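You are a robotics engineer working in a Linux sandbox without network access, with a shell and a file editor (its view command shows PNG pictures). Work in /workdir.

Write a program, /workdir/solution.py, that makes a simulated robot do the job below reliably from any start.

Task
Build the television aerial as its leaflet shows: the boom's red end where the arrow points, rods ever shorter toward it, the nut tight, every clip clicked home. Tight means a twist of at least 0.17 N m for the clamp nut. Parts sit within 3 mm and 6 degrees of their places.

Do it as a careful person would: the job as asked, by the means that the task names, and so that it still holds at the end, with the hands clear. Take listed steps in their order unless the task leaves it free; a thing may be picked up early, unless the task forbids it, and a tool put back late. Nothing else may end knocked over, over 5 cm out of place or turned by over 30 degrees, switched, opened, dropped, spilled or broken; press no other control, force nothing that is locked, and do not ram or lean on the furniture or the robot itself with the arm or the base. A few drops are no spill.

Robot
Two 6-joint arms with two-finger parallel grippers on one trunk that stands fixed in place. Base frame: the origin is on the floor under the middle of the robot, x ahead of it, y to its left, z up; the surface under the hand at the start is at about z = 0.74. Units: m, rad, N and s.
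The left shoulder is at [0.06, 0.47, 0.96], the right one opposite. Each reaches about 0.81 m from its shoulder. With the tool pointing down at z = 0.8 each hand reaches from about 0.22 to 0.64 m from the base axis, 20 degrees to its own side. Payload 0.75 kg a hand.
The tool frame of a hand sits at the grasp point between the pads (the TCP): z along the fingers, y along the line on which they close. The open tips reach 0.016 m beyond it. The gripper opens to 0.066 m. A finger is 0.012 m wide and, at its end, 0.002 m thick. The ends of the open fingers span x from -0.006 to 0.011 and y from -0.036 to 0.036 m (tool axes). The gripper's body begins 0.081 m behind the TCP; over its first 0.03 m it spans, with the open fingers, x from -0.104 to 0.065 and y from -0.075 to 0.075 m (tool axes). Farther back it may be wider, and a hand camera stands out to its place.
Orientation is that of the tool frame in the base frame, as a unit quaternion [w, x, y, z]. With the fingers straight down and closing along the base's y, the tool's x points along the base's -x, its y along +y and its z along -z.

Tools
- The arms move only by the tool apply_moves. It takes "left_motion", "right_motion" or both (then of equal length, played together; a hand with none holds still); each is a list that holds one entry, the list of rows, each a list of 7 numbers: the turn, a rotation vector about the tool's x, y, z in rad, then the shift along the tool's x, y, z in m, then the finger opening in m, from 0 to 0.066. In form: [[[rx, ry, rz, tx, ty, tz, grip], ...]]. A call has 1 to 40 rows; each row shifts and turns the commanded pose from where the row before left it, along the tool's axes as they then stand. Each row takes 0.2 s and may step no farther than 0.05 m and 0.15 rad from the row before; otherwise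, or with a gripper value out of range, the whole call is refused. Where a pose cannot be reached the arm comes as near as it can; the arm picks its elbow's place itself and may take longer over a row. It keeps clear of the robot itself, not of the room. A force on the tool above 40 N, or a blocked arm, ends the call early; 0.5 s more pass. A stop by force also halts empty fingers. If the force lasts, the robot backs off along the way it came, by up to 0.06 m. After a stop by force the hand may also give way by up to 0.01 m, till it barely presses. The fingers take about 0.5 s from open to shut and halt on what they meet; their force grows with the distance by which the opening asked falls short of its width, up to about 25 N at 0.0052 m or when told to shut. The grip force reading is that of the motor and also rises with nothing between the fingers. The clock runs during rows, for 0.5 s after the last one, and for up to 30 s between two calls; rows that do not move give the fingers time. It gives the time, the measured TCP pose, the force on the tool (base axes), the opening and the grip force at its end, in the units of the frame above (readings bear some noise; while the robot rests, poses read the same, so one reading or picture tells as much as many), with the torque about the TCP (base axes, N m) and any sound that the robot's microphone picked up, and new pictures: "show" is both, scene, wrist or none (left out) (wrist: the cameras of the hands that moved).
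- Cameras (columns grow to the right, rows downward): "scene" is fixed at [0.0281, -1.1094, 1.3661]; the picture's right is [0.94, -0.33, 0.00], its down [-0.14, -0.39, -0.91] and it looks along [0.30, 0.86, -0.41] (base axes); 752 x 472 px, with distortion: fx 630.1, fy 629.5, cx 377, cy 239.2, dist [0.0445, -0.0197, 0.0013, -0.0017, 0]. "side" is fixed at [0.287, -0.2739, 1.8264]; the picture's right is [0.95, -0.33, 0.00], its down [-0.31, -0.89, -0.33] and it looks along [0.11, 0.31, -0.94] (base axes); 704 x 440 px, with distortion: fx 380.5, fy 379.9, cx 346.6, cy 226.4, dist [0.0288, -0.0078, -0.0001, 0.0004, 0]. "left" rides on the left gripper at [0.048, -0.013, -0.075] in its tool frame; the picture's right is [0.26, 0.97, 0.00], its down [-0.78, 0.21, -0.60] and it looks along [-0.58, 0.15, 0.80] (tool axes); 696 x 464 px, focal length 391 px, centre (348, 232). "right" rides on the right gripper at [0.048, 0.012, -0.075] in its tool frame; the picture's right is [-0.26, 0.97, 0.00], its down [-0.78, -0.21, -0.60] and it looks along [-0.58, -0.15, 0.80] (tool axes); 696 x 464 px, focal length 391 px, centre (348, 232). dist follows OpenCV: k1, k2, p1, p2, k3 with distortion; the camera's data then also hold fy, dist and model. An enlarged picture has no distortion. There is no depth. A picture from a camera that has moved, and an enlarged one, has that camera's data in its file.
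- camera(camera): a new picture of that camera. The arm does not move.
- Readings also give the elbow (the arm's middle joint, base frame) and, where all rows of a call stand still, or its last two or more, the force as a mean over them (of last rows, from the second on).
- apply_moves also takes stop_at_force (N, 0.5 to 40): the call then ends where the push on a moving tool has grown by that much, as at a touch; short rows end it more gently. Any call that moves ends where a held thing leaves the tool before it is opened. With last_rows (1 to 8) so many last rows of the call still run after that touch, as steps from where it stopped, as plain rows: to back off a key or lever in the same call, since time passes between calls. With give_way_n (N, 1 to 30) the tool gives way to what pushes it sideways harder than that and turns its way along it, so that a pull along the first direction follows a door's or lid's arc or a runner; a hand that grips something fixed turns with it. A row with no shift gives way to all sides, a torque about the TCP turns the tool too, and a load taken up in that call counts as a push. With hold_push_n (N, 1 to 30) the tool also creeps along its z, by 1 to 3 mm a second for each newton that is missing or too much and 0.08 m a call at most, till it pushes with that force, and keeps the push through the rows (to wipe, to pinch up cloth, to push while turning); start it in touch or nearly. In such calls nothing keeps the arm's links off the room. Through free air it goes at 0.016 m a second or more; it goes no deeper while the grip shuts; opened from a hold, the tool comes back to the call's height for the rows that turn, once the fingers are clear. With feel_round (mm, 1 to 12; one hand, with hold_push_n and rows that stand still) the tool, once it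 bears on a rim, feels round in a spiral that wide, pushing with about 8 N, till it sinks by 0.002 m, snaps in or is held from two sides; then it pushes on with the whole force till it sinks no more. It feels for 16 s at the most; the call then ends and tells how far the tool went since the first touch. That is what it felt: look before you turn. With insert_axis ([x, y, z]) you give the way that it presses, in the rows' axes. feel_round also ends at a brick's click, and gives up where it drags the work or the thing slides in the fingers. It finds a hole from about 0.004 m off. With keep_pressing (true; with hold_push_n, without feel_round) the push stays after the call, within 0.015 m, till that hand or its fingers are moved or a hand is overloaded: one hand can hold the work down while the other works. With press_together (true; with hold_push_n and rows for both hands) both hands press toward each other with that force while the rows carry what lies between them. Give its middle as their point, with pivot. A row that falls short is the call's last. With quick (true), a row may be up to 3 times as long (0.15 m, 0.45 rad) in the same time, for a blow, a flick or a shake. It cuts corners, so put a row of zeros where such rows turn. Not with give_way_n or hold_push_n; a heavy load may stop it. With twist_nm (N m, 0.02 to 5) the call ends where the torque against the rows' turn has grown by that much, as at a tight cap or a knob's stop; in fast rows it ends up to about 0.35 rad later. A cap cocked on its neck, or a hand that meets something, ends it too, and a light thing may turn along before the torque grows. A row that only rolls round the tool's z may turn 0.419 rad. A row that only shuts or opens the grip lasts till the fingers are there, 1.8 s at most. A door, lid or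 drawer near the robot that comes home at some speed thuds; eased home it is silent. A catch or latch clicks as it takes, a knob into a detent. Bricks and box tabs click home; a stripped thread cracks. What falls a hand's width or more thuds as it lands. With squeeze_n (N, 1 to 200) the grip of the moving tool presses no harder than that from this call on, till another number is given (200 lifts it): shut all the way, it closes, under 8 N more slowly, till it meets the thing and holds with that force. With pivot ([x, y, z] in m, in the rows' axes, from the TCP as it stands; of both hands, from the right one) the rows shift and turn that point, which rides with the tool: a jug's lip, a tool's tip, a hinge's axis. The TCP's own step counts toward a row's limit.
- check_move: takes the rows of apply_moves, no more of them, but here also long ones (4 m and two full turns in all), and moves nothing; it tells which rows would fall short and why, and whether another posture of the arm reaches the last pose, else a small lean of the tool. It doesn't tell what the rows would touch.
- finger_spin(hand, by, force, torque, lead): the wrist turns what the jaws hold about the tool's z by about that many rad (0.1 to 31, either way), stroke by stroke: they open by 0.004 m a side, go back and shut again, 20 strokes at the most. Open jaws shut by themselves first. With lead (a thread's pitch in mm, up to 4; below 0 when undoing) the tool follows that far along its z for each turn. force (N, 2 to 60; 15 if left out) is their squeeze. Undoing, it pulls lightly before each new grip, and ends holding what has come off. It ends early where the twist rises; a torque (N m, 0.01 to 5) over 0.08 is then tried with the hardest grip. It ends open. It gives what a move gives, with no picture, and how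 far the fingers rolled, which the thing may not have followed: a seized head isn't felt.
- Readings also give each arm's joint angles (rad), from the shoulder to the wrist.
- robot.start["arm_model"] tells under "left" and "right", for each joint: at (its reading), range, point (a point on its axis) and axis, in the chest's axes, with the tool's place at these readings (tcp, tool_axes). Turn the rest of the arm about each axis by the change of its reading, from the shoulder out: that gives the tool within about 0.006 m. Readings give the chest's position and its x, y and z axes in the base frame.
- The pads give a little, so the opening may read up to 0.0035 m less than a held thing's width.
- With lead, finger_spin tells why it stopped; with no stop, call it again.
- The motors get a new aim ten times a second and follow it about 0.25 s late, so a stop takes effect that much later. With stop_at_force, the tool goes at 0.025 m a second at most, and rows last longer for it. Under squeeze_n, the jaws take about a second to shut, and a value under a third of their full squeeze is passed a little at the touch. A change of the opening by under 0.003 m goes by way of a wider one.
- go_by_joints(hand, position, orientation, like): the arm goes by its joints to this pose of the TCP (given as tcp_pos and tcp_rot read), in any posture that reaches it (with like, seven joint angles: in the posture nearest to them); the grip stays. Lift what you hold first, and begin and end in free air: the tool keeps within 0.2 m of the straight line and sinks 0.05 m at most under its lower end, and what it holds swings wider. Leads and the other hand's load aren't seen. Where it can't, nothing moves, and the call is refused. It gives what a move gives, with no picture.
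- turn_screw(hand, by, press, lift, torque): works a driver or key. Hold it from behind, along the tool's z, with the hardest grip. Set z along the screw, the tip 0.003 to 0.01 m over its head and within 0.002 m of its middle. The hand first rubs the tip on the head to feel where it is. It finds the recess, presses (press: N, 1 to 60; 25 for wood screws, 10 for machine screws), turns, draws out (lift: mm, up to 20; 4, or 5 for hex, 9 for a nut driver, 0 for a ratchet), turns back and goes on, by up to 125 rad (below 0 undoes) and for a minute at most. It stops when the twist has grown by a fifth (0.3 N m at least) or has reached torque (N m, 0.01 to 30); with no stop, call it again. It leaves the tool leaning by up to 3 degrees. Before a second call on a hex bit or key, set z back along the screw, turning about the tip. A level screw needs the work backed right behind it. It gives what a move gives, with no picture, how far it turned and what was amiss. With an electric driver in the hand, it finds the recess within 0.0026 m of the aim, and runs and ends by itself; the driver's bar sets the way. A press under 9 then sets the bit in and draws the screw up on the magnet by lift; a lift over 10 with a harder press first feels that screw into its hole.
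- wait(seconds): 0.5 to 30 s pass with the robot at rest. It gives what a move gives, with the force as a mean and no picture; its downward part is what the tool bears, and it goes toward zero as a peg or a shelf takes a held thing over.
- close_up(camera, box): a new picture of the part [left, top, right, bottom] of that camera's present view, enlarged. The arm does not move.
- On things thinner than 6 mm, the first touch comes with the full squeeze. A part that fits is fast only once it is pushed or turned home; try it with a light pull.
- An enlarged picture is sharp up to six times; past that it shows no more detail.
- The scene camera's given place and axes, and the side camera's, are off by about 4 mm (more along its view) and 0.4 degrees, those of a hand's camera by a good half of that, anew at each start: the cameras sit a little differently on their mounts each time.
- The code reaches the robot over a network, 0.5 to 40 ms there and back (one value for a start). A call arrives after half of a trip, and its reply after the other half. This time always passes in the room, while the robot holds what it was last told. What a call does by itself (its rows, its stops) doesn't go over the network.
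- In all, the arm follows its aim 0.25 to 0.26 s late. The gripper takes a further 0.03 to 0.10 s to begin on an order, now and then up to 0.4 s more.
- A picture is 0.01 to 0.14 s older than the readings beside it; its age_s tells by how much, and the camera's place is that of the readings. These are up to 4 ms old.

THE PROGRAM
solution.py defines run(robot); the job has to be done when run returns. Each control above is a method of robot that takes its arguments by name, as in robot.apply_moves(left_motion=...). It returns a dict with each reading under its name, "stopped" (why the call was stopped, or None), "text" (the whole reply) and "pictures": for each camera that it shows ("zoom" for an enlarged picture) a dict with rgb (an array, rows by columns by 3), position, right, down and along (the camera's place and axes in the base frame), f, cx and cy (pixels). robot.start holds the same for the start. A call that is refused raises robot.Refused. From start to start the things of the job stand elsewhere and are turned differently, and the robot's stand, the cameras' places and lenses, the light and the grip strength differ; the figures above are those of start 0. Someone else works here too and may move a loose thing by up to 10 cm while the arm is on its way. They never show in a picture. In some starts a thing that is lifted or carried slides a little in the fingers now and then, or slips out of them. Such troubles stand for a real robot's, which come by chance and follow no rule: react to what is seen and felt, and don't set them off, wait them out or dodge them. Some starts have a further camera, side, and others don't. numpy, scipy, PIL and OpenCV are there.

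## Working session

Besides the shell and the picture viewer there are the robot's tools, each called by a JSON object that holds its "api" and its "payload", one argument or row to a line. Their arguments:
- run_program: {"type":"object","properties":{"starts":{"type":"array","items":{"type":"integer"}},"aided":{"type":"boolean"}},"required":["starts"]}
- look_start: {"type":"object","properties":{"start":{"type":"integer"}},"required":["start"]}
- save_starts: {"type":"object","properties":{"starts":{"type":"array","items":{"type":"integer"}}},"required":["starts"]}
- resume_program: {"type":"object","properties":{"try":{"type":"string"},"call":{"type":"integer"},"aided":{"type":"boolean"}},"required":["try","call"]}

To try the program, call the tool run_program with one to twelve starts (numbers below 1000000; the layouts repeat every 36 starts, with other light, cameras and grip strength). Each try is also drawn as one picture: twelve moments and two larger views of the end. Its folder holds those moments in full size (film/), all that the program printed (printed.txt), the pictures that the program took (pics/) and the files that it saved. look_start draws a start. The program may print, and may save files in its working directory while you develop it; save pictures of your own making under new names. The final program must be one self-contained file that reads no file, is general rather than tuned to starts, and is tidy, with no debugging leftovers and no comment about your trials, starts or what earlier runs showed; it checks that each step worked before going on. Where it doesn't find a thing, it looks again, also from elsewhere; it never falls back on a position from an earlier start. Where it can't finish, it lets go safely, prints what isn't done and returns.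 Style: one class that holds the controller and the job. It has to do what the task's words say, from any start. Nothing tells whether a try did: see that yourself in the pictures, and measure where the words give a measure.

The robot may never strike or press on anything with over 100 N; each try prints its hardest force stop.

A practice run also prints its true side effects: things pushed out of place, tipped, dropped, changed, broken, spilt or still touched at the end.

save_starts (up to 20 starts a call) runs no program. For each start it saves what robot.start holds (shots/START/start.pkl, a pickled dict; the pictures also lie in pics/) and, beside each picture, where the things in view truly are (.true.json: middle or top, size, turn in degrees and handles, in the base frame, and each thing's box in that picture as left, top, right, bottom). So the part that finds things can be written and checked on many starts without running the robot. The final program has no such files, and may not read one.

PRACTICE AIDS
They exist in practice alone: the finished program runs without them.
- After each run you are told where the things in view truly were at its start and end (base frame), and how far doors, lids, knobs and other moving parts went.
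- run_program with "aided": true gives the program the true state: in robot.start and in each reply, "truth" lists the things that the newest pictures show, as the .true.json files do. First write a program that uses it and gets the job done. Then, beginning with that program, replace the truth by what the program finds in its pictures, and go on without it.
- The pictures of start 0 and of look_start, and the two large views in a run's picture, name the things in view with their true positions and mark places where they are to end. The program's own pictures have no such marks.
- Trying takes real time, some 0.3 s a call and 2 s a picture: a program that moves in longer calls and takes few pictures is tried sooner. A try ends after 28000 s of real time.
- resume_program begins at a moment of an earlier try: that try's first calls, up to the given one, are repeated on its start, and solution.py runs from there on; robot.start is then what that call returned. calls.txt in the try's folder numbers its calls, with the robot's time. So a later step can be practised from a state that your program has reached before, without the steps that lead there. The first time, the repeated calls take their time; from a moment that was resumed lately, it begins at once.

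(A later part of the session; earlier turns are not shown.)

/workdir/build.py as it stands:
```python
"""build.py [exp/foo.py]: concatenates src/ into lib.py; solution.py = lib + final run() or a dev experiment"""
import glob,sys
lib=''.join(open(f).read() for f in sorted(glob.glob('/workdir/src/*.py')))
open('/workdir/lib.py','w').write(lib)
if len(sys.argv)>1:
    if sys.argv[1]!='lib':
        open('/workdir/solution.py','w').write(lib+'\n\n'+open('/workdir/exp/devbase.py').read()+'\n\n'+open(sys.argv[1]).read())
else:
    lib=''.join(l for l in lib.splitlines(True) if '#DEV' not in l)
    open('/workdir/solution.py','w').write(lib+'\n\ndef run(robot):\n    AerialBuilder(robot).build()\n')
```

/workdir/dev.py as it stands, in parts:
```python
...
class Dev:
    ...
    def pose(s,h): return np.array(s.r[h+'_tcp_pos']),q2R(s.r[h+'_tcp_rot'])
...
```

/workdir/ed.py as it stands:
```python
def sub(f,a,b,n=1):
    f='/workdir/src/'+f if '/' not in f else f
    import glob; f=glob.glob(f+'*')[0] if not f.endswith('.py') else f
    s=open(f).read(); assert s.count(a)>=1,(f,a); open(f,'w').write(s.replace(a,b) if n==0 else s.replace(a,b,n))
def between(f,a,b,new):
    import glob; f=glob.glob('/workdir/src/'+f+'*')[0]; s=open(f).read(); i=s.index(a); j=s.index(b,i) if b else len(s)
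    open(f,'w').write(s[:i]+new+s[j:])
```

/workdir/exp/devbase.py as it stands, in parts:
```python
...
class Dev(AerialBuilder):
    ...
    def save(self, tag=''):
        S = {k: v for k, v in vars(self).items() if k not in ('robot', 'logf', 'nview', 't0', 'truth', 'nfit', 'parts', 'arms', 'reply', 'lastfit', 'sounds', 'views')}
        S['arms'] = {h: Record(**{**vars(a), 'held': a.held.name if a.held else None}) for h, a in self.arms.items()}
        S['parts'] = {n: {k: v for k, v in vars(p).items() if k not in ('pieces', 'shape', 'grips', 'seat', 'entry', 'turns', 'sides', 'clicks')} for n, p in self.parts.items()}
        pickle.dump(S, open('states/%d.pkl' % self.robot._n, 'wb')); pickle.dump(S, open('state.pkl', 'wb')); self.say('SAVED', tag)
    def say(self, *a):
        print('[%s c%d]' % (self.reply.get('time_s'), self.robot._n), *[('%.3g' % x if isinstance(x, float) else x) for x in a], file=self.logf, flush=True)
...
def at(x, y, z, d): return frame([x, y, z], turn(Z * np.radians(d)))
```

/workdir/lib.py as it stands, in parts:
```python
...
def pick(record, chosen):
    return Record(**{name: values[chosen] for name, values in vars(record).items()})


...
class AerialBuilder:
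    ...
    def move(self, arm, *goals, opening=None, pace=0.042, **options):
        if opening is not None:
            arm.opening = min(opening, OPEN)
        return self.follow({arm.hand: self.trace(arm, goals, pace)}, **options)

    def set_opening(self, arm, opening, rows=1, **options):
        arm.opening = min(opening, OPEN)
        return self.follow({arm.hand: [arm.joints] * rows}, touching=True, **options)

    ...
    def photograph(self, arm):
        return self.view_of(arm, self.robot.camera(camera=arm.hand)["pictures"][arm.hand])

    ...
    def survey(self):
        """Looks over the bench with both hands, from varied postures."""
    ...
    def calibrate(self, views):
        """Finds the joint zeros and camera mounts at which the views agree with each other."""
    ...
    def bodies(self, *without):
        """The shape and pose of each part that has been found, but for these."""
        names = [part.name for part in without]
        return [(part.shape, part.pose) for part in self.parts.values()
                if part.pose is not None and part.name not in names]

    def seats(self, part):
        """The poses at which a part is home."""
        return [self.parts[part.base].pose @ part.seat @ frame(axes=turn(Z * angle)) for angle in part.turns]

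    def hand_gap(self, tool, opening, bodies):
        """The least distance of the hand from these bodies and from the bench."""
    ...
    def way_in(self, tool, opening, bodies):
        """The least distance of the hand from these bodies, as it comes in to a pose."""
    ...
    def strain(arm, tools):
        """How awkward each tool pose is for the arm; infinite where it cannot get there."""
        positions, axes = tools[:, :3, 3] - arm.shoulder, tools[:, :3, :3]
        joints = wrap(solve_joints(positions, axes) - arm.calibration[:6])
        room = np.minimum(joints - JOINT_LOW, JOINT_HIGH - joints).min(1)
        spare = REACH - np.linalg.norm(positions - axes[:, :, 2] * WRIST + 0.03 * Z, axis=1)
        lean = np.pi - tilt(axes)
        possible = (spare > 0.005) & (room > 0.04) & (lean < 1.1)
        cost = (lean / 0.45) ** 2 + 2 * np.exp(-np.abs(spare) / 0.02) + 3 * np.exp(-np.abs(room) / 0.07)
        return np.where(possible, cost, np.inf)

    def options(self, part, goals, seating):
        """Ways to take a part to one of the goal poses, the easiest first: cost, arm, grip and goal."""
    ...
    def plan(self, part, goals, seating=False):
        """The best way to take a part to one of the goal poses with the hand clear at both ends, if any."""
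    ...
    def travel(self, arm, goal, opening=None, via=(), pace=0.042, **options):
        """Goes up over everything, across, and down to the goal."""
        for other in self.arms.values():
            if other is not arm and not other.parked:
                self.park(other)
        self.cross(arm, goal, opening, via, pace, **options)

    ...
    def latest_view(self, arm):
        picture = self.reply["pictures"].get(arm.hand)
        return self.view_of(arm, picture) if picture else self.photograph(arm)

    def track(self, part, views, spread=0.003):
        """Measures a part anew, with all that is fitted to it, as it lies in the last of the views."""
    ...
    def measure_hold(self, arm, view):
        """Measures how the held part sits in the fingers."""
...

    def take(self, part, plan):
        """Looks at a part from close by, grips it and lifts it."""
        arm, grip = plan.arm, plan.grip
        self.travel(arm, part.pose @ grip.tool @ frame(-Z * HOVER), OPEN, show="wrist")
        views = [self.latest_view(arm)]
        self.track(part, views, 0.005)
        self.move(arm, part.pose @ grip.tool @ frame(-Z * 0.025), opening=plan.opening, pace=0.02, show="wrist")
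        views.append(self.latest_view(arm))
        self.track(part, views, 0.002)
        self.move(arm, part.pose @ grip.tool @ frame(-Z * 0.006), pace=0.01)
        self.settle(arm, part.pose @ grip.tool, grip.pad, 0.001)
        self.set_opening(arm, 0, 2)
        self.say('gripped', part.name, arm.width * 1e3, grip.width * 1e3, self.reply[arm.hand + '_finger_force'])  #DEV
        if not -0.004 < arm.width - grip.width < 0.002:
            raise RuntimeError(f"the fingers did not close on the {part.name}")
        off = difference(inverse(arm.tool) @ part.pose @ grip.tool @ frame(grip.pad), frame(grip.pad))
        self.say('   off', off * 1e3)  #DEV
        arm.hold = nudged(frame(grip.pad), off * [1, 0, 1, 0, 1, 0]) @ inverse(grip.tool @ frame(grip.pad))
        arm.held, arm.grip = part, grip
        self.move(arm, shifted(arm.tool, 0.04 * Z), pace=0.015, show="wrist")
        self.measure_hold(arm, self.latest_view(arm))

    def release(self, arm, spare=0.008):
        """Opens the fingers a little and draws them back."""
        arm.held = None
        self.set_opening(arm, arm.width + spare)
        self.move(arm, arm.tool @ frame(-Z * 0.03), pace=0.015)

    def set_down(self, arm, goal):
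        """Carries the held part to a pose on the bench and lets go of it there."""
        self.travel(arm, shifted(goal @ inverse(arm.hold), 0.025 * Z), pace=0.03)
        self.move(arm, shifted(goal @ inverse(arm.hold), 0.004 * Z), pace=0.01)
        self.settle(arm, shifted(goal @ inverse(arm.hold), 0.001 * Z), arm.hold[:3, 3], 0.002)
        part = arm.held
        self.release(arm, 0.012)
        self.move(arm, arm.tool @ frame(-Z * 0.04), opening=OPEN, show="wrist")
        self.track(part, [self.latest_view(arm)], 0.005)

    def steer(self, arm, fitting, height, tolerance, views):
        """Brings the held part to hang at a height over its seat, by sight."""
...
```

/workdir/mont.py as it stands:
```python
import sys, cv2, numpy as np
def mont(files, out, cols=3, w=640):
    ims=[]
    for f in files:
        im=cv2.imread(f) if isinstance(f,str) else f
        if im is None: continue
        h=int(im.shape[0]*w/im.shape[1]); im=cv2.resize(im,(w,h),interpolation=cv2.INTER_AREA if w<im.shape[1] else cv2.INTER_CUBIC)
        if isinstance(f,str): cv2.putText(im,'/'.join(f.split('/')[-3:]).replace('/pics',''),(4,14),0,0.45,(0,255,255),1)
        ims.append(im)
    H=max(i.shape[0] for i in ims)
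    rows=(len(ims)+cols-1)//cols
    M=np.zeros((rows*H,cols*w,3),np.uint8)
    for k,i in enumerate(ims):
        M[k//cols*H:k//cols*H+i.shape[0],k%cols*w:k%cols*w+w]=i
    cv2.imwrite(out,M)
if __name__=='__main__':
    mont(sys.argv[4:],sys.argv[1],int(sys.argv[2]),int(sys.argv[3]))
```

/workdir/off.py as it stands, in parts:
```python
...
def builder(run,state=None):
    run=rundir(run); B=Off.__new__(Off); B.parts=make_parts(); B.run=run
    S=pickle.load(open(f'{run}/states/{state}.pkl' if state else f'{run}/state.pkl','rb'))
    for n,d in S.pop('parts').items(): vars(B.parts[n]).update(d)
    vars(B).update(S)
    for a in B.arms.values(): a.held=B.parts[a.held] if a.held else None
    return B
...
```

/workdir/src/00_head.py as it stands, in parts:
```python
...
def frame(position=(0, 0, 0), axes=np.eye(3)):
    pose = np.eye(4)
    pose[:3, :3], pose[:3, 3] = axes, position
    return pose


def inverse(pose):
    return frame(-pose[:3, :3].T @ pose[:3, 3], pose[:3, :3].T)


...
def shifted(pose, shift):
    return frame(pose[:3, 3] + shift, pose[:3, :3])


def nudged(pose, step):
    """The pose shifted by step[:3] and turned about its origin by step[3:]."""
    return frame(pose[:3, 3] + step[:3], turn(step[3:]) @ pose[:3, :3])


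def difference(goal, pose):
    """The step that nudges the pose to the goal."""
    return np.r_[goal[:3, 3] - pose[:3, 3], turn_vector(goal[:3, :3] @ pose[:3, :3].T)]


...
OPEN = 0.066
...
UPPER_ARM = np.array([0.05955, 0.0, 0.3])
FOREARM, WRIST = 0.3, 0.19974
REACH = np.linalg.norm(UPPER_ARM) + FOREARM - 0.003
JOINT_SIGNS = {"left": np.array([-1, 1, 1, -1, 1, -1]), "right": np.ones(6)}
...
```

```bash
cd /workdir && d=$(ls -d runs/015*); cat $d/log.txt | cut -c1-200; cat $d/readings.txt | grep ' l ' | cut -c1-200
```

```text
[66.0 c2] dz -0.0527 [  1.8 -66.  -12.6  -4.4  13.3   9.4]
[67.0 c3] dz 0.44 [  0.7 -66.3  -8.9   0.9   8.3   6.4]
[67.9 c4] dz -0.329 [ -1.4 -65.6 -12.7   4.8  14.5   0.3]
[68.8 c5] dz 0.173 [ -1.4 -66.  -10.    0.9   6.6   5.1]
[69.7 c6] dz -0.214 [ -3.  -64.3 -14.7   3.8  13.8   1. ]
[70.6 c7] dz 1 [ -1.3 -65.8  -6.4   5.3   1.6   8.9]
[71.5 c8] dz 0.259 [ -1.  -65.9  -9.7   1.4   6.    4.7]
[72.5 c9] dz 2.78 [ -0.9 -66.1  -0.1   9.5   0.    1.6]
[73.8 c10] back [ -0.2 -63.5   8.3   3.   10.6 -11.2]
[75.1 c11] back [ -0.8 -56.7   7.5  -1.3   8.1 -17. ]
[76.4 c12] back [ -1.2 -56.3   8.1  -2.1  13.1 -22.3]
[77.8 c13] back [ -1.7 -56.5  10.8  -4.4   7.5 -13.5]
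[79.1 c14] back [ -0.8 -57.6  13.9  -6.    6.5 -17.8]
[80.4 c15] back [ -2.1 -54.1   7.7 -14.2   9.6  -8.2]
[81.4 c16] dz 0.176 [ -2.2 -61.  -12.   -4.9  10.9   6.7]
[82.3 c17] dz 0.252 [ -0.8 -62.7 -10.  -12.6  10.9  22.3]
[83.3 c18] dz 0.0194 [ -0.5 -62.3 -10.2  -4.2  10.2   5.2]
[84.2 c19] dz 0.0753 [ -0.4 -62.3 -11.7 -13.   13.3  21.8]
[85.1 c20] dz 0.0777 [ -0.3 -62.5 -11.8 -14.8  14.4  20.7]
[86.0 c21] dz -0.0878 [ -0.1 -62.  -10.4  -2.8   7.5   7.6]
c2 66.0 l [563.6  41.7 793.8] F [ 10.  -10.5 -12.5] T [ -9. -43.  -9.] q [-46.4  62.7  42.1  24.8  56.3 124.1] w 31.7 25
c3 67.0 l [563.2  42.1 794.3] F [ -4.3   5.8 -12.3] T [-22. -31. -16.] q [-46.3  62.7  41.9  24.4  56.7 124.3] w 31.7 25
c4 67.9 l [562.9  42.2 793.9] F [  7.1  -8.3 -14.7] T [ -5. -23. -15.] q [-46.2  62.7  41.9  23.8  56.8 124.8] w 31.7 25
c5 68.8 l [561.7  42.5 794.1] F [ -2.6   4.1 -12.8] T [-15. -31. -20.] q [-46.2  62.7  41.7  23.4  57.3 125. ] w 31.7 25
c6 69.7 l [560.9  42.7 793.9] F [ 13.  -13.5 -12. ] T [ 19. -15.   0.] q [-46.1  62.6  41.8  22.8  57.4 125.5] w 31.7 25
c7 70.6 l [558.7  41.9 794.9] F [  6.3  -6.7 -11.1] T [31. 16. 10.] q [-46.2  62.6  41.4  22.2  58.2 125.5] w 31.7 25
c8 71.5 l [557.4  42.  795.2] F [ -5.3   5.8 -12.4] T [-12. -23. -17.] q [-46.2  62.6  41.2  21.8  58.8 125.7] w 31.7 25
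c9 72.5 l [556.1  40.7 797.9] F [  3.9  -5.2 -12.3] T [ 5. -4. -1.] q [-46.2  62.6  40.4  20.9  59.7 126.1] w 31.7 25
c10 73.8 l [541.9  47.  794.4] F [ 21.  -23.   -9.7] T [ 49.  18. -10.] q [-46.7  57.7  51.   22.4  53.8 123.7] w 32.0 25
c11 75.1 l [528.7  53.7 794.3] F [ 20.5 -19.6  -7.3] T [48. 24. -6.] q [-47.2  53.7  59.4  24.2  49.2 121.8] w 32.0 25
c12 76.4 l [516.1  59.4 794.3] F [ 18.6 -19.6  -8.6] T [ 56.  21. -12.] q [-47.7  50.3  66.5  26.1  45.  120.2] w 32.0 25
c13 77.8 l [503.9  65.9 794.3] F [ 16.4 -16.6  -8.6] T [46.  9. -3.] q [-48.2  47.4  72.6  28.4  41.5 118. ] w 32.0 25
c14 79.1 l [491.8  71.5 794.1] F [ 16.2 -17.4  -9. ] T [56. 15. -6.] q [-48.8  44.8  78.   31.   38.4 115.8] w 32.0 25
c15 80.4 l [479.9  78.3 793.9] F [ 15.7 -16.3  -9. ] T [53. 16. -3.] q [-49.3  42.4  83.3  34.3  35.4 112.8] w 32.0 26
c16 81.4 l [478.9  78.8 794.1] F [ -0.9   1.1 -14. ] T [-23. -26. -26.] q [-49.3  42.3  83.3  33.7  35.7 113.5] w 32.0 25
c17 82.3 l [478.3  78.6 794.3] F [  2.3  -1.8 -13.7] T [-15.  -5. -17.] q [-49.4  42.3  83.2  33.5  36.  113.3] w 32.0 25
c18 83.3 l [477.3  78.7 794.3] F [ -0.1   1.5 -13.4] T [-20. -28. -27.] q [-49.4  42.3  83.1  32.9  36.3 114. ] w 32.0 25
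c19 84.2 l [477.1  79.  794.4] F [  1.8  -1.6 -13.9] T [-22. -10. -21.] q [-49.4  42.2  83.1  32.8  36.5 113.8] w 32.0 25
c20 85.1 l [477.   79.2 794.5] F [  3.4  -2.9 -13.8] T [-17. -11. -20.] q [-49.4  42.2  83.1  32.8  36.6 113.6] w 32.0 25
c21 86.0 l [475.8  79.8 794.4] F [ -0.5   2.2 -13.2] T [-29. -24. -24.] q [-49.4  42.2  83.   32.1  37.1 114.2] w 32.0 26
```

```bash
cd /workdir && python3 - <<'EOF'
from ed import *
sub('70','''    def take(self, part, plan):
        """Looks at a part from close by, grips it and lifts it."""''','''    def grasp(self, part, plan):
        """Looks at a part from close by and grips it."""''')
sub('70','''        arm.held, arm.grip = part, grip
''','''        arm.held, arm.grip = part, grip

    def take(self, part, plan):
        arm = plan.arm
        self.grasp(part, plan)
''')
sub('70','''        part = arm.held
        self.release(arm, 0.012)
        self.move(arm, arm.tool @ frame(-Z * 0.04), opening=OPEN, show="wrist")
        self.track(part, [self.latest_view(arm)], 0.005)
''','''        self.leave(arm, 0.012)

    def leave(self, arm, spare):
        """Lets go of the held part and looks where it has come to rest."""
        part = arm.held
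        self.release(arm, spare)
        self.move(arm, arm.tool @ frame(-Z * 0.04), opening=OPEN, show="wrist")
        self.track(part, [self.latest_view(arm)], 0.005)

    def slide(self, part, plan):
        """Draws a heavy part over the bench, bearing some of its weight."""
        arm = plan.arm
        self.grasp(part, plan)
        goal = plan.goal @ inverse(arm.hold)
        self.move(arm, shifted(arm.tool, 0.008 * Z), shifted(goal, 0.008 * Z), pace=0.008)
        self.say('slid', difference(goal, arm.tool) * 1e3)  #DEV
        self.move(arm, nudged(goal, difference(goal, arm.tool) * [1, 1, 0, 0, 0, 1]), pace=0.004)
        self.say('slid', difference(goal, arm.tool) * 1e3)  #DEV
        self.leave(arm, 0.012)
''')
sub('70','''        self.move(arm, part.pose @ grip.tool @ frame(-Z * 0.006), pace=0.01)
''','''        self.move(arm, part.pose @ grip.tool, pace=0.008)
''')
sub('60','''        possible = (spare > 0.005)''','''        possible = (spare > 0.008)''')
sub('00','REACH = np.linalg.norm(UPPER_ARM) + FOREARM - 0.003','# Near full stretch the friction of the joints reads as a great force, so the arm is kept short of it.\nREACH = np.linalg.norm(UPPER_ARM) + FOREARM - 0.007')
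EOF
cat > exp/e6.py <<'EOF'
def run(robot):
    B=Dev(robot,'/workdir/runs/014_start0/states/22.pkl'); P=B.parts
    try:
        p=B.plan(P['foot'],[at(.435,.06,B.table,90)]); B.say('plan',p.cost,p.arm.hand); B.slide(P['foot'],p); B.save('foot')
        k=P['knob']; p=B.plan(k,B.seats(k),True); B.say('plan',p.cost,p.arm.hand,p.goal@p.grip.tool[:,2]); B.take(k,p); a=p.arm
        B.fitting=inverse(P['foot'].pose)@p.goal
        B.travel(a,shifted(p.goal,Z*(k.entry+.025))@inverse(a.hold)); vs=[]
        B.steer(a,B.fitting,k.entry+.02,.002,vs); B.steer(a,B.fitting,k.entry+.003,.0005,vs); B.save('knob above')
        for F in (3,6,10,15):
            B.set_opening(a,0,5,hold_push_n=F,insert_axis=list(-a.tool[2,:3])); v=B.photograph(a); B.track(P['foot'],[v]); B.measure_hold(a,v)
            B.say('pushed',F,difference(inverse(P['foot'].pose@B.fitting)@k.pose,np.eye(4))*1e3,B.reply[a.hand+'_ft_force'])
        B.leave(a,.008); B.save('knob')
    except Exception: B.say(traceback.format_exc()); B.save()
EOF
python3 build.py exp/e6.py
```

```text
(no output)
```

{"api": "resume_program", "payload": {
  "try": "014_start0",
  "call": 21
}}

```text
start 0: the program ran to its end; ended at 74 s after 10 calls; force stops 0; side effects: none; picture: runs/016_start0/film.png
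truly, at the start (base frame, m): aerial foot middle [0.565, 0.042, 0.784], turned 86.0 degrees; aerial boom middle [0.315, 0.055, 0.763], turned -88.0 degrees; washer middle [0.335, -0.278, 0.757], turned -90.0 degrees; balun board middle [0.313, -0.242, 0.756], turned -56.0 degrees; clamp nut middle [0.491, -0.288, 0.756], turned 9.0 degrees; gain knob middle [0.298, -0.356, 0.756], turned 52.0 degrees; brown director middle [0.512, 0.383, 0.758], turned 14.0 degrees; red director middle [0.377, 0.239, 0.75], turned 0.0 degrees; orange director middle [0.712, 0.349, 0.75], turned 117.0 degrees; yellow director middle [0.336, 0.475, 0.758], turned 174.0 degrees; green director middle [0.454, 0.423, 0.758], turned 10.0 degrees; blue director middle [0.676, 0.458, 0.75], turned 78.0 degrees; purple director middle [0.378, 0.398, 0.758], turned 0.0 degrees; grey director middle [0.585, 0.237, 0.75], turned -8.0 degrees; folded dipole middle [0.581, -0.12, 0.75], turned 85.0 degrees; dipole cover middle [0.368, -0.367, 0.758], turned -60.0 degrees
truly, at the end (base frame, m): aerial foot middle [0.431, 0.064, 0.784], turned 91.0 degrees; aerial boom middle [0.315, 0.055, 0.763], turned -88.0 degrees; washer middle [0.335, -0.278, 0.757], turned -90.0 degrees; balun board middle [0.313, -0.242, 0.756], turned -56.0 degrees; clamp nut middle [0.491, -0.288, 0.756], turned 9.0 degrees; gain knob middle [0.298, -0.356, 0.756], turned 52.0 degrees; brown director middle [0.512, 0.383, 0.758], turned 14.0 degrees; red director middle [0.377, 0.239, 0.75], turned 0.0 degrees; orange director middle [0.712, 0.349, 0.75], turned 117.0 degrees; yellow director middle [0.336, 0.475, 0.758], turned 174.0 degrees; green director middle [0.454, 0.423, 0.758], turned 10.0 degrees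; blue director middle [0.676, 0.458, 0.75], turned 78.0 degrees; purple director middle [0.378, 0.398, 0.758], turned 0.0 degrees; grey director middle [0.585, 0.237, 0.75], turned -8.0 degrees; folded dipole middle [0.581, -0.12, 0.75], turned 85.0 degrees; dipole cover middle [0.368, -0.367, 0.758], turned -60.0 degrees
```

```bash
cd /workdir && d=$(ls -d runs/016*); cat $d/log.txt | cut -c1-300
```

```text
[48.2 c1] plan 4.48 left
[60.9 c3]  f0 track foot v [0] met [373.] of [553.] step [ 0.  -0.9 -0.  -3.2  3.2 -2.8]
[62.2 c4]  f1 track foot v [0, 1] met [374. 426.] of [553. 699.] step [-0.1  0.3 -0.  -1.3 -5.3 -1. ]
[63.4 c5]    settle [ 0.5  0.2 -0.5] [1.5 0.7 0.8]
[64.5 c6] gripped foot 31.7 32 25
[64.5 c6]    off [-0.4 -0.2  0.3 -2.7  0.2 -1.3]
[68.9 c7] slid [ -3.2  -5.9  -0.3  -4.6  -9.1 -32.8]
[70.2 c8] slid [-2.1 -2.8 -0.2 -6.9 -2.3  1.7]
[72.0 c9]    ROBOT ["left hand out of reach, approached as far as the arm can: row 1 (row 1: the arm can't take that pose from this posture; short by 0.0 m and 0.052 rad)"]
[74.1 c11]  f2 track foot v [2] met [319.] of [486.] step [-1.1 -0.6 -0.  -8.7  1.3 11.5]
[74.1 c11] SAVED foot
[74.1 c11] Traceback (most recent call last):
  File "solution.py", line 1165, in run
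    k=P['knob']; p=B.plan(k,B.seats(k),True); B.say('plan',p.cost,p.arm.hand,p.goal@p.grip.tool[:,2]); B.take(k,p); a=p.arm
                                                           ^^^^^^
AttributeError: 'NoneType' object has no attribute 'cost'

[74.1 c11] SAVED 
```

```bash
cd /workdir && d=$(ls -d runs/016*); grep ' l ' $d/readings.txt | cut -c1-200; cat > t1.py <<'EOF'
from off import *
B=builder('016'); P=B.parts; f=P['knob']
o=B.options(f,B.seats(f),True); print(len(o))
for c,a,i,g in o[:400:40]:
    gr=pick(f.grips,i); t=f.pose@gr.tool
    print(c,a.hand,t[:3,2],(g@gr.tool)[:3,2],B.hand_gap(t,gr.width+.004,[(f.shape,f.pose)]),B.way_in(t,gr.width+.008,B.bodies(f)),B.way_in(g@gr.tool,gr.width+.006,B.bodies(f)))
EOF
python3 t1.py
```

```text
c4 62.2 l [550.3  42.  812.9] F [-14.   14.7   3.2] T [33. 13. 13.] q [-47.2  58.1  47.5  24.9  56.1 123.2] w 50.0 0
c5 63.4 l [563.7  41.5 794.7] F [-16.7  17.2   3.2] T [-23.  -7.  -2.] q [-46.4  62.5  42.5  25.   56.  123.9] w 50.0 0
c6 64.5 l [564.5  41.4 794.6] F [-14.   11.8   4.6] T [ -5. -38.   0.] q [-46.4  62.9  41.6  25.   56.6 124.1] w 31.7 25
c7 68.9 l [431.1  65.9 795. ] F [ 13.7 -14.9 -12.3] T [-1. 13. 43.] q [-56.4  42.2  82.8  36.9  46.5  95.3] w 31.7 25
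c8 70.2 l [429.9  62.8 794.9] F [4.  1.8 5.3] T [-7. 19. 66.] q [-56.6  42.1  83.2  37.5  45.5  96.3] w 32.0 25
c9 72.0 l [429.7  62.5 794.8] F [-1.1  1.7  0.8] T [-18.   3.  -6.] q [-56.6  42.1  83.1  37.2  45.5  96.4] w 43.9 0
c10 73.2 l [409.2  50.9 826.6] F [  8.  -11.1  -6.2] T [-25. -10. -19.] q [-59.5  38.4  83.2  36.   49.7  95.5] w 43.9 0
c11 74.1 l [388.3  50.  860.4] F [  8.1 -13.6  -4.4] T [-24. -14. -21.] q [-61.7  33.5  85.   34.7  53.4  95.5] w 65.9 0
323
5.763985869770882 right [-0.32  0.38 -0.87] [ 0.38  0.32 -0.87] 0.0017652798635275707 0.006592947126492946 -0.009231715380187779
6.121487509523609 right [-0.32  0.38 -0.87] [ 0.38  0.32 -0.87] 0.001765279863527603 0.009650549329640781 -0.009020432588659748
7.047357954655719 right [-0.39  0.47 -0.79] [ 0.46  0.39 -0.8 ] 0.0018294867047235304 0.007817658114223806 -0.008943662360173243
7.891818154705834 right [-0.2   0.57 -0.79] [ 0.57  0.21 -0.8 ] 0.001829486704723487 0.007139090353188809 -0.009024339649342569
8.391444312603845 right [-0.6   0.11 -0.79] [ 0.46  0.39 -0.8 ] 0.0018294867047234727 0.0076287176055656256 -0.008943662360173271
9.93023621206932 right [-0.46 -0.54 -0.71] [ 0.66  0.25 -0.71] 0.0017617904389541177 0.005542857347724143 -0.010428238458939542
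10.549126538816793 right [ 0.    0.71 -0.71] [ 0.11  0.7  -0.71] 0.0017902041312479115 0.011909007014860275 -0.006895771031480675
13.147055859717106 right [ 0.27 -0.75 -0.61] [ 0.13  0.78 -0.61] 0.001825433563934994 0.00891844615146221 -0.006993679213829787
20.38607677499731 right [-0.75  0.44 -0.5 ] [ 0.81  0.3  -0.5 ] 0.0019423186217786183 -0.0013094633586012566 -0.01144693755736452
```

```bash
cd /workdir && sed -i 's/at(.435,.06,B.table,90)/at(.435,-.07,B.table,90)/; s#014_start0/states/22.pkl#016_start0/states/11.pkl#' exp/e6.py && python3 build.py exp/e6.py; tail -3 runs/016_start0/calls.txt; head -3 runs/016_start0/calls.txt
```

```text
29 72.0 s apply_moves
30 73.2 s apply_moves
31 74.1 s apply_moves
1 3.3 s apply_moves
2 5.9 s apply_moves
3 8.3 s apply_moves
```

{"api": "resume_program", "payload": {
  "try": "016_start0",
  "call": 31
}}

```text
start 0: the program ran to its end; ended at 86 s after 3 calls; force stops 0; side effects: none; picture: runs/017_start0/film.png
truly, at the start (base frame, m): aerial foot middle [0.565, 0.042, 0.784], turned 86.0 degrees; aerial boom middle [0.315, 0.055, 0.763], turned -88.0 degrees; washer middle [0.335, -0.278, 0.757], turned -90.0 degrees; balun board middle [0.313, -0.242, 0.756], turned -56.0 degrees; clamp nut middle [0.491, -0.288, 0.756], turned 9.0 degrees; gain knob middle [0.298, -0.356, 0.756], turned 52.0 degrees; brown director middle [0.512, 0.383, 0.758], turned 14.0 degrees; red director middle [0.377, 0.239, 0.75], turned 0.0 degrees; orange director middle [0.712, 0.349, 0.75], turned 117.0 degrees; yellow director middle [0.336, 0.475, 0.758], turned 174.0 degrees; green director middle [0.454, 0.423, 0.758], turned 10.0 degrees; blue director middle [0.676, 0.458, 0.75], turned 78.0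 degrees; purple director middle [0.378, 0.398, 0.758], turned 0.0 degrees; grey director middle [0.585, 0.237, 0.75], turned -8.0 degrees; folded dipole middle [0.581, -0.12, 0.75], turned 85.0 degrees; dipole cover middle [0.368, -0.367, 0.758], turned -60.0 degrees
truly, at the end (base frame, m): aerial foot middle [0.422, 0.032, 0.784], turned 91.0 degrees; aerial boom middle [0.315, 0.055, 0.763], turned -88.0 degrees; washer middle [0.335, -0.278, 0.757], turned -90.0 degrees; balun board middle [0.313, -0.242, 0.756], turned -56.0 degrees; clamp nut middle [0.491, -0.288, 0.756], turned 9.0 degrees; gain knob middle [0.298, -0.356, 0.756], turned 52.0 degrees; brown director middle [0.512, 0.383, 0.758], turned 14.0 degrees; red director middle [0.377, 0.239, 0.75], turned 0.0 degrees; orange director middle [0.712, 0.349, 0.75], turned 117.0 degrees; yellow director middle [0.336, 0.475, 0.758], turned 174.0 degrees; green director middle [0.454, 0.423, 0.758], turned 10.0 degrees; blue director middle [0.676, 0.458, 0.75], turned 78.0 degrees; purple director middle [0.378, 0.398, 0.758], turned 0.0 degrees; grey director middle [0.585, 0.237, 0.75], turned -8.0 degrees; folded dipole middle [0.581, -0.12, 0.75], turned 85.0 degrees; dipole cover middle [0.368, -0.367, 0.758], turned -60.0 degrees
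```

```bash
cd /workdir && d=$(ls -d runs/017*); cat $d/log.txt | cut -c1-300
```

```text
[74.1 c1] plan 3.45 right
[84.5 c3]  f0 track foot v [0] met [192.] of [606.] step [-4.9  0.2 -0.9  1.6 -4.9  5.5]
[85.7 c4]  f1 track foot v [0, 1] met [199.  67.] of [606. 643.] step [-3.  -0.8 -1.7 -1.4  1.2  0.9]
[85.7 c4] Traceback (most recent call last):
  File "solution.py", line 1164, in run
    p=B.plan(P['foot'],[at(.435,-.07,B.table,90)]); B.say('plan',p.cost,p.arm.hand); B.slide(P['foot'],p); B.save('foot')
                                                                                     ~~~~~~~^^^^^^^^^^^^^
  File "solution.py", line 1095, in slide
    self.grasp(part, plan)
    ~~~~~~~~~~^^^^^^^^^^^^
  File "solution.py", line 1054, in grasp
    self.track(part, views, 0.002)
    ~~~~~~~~~~^^^^^^^^^^^^^^^^^^^^
  File "solution.py", line 1032, in track
    raise RuntimeError(f"the {part.name} is not where it was")
RuntimeError: the foot is not where it was

[85.7 c4] SAVED 
```

```bash
cd /workdir
cat > exp/e7.py <<'EOF'
def run(robot):
    B=Dev(robot); V=B.survey(); B.calibrate(V); B.save()
EOF
python3 build.py exp/e7.py
```

```text
(no output)
```

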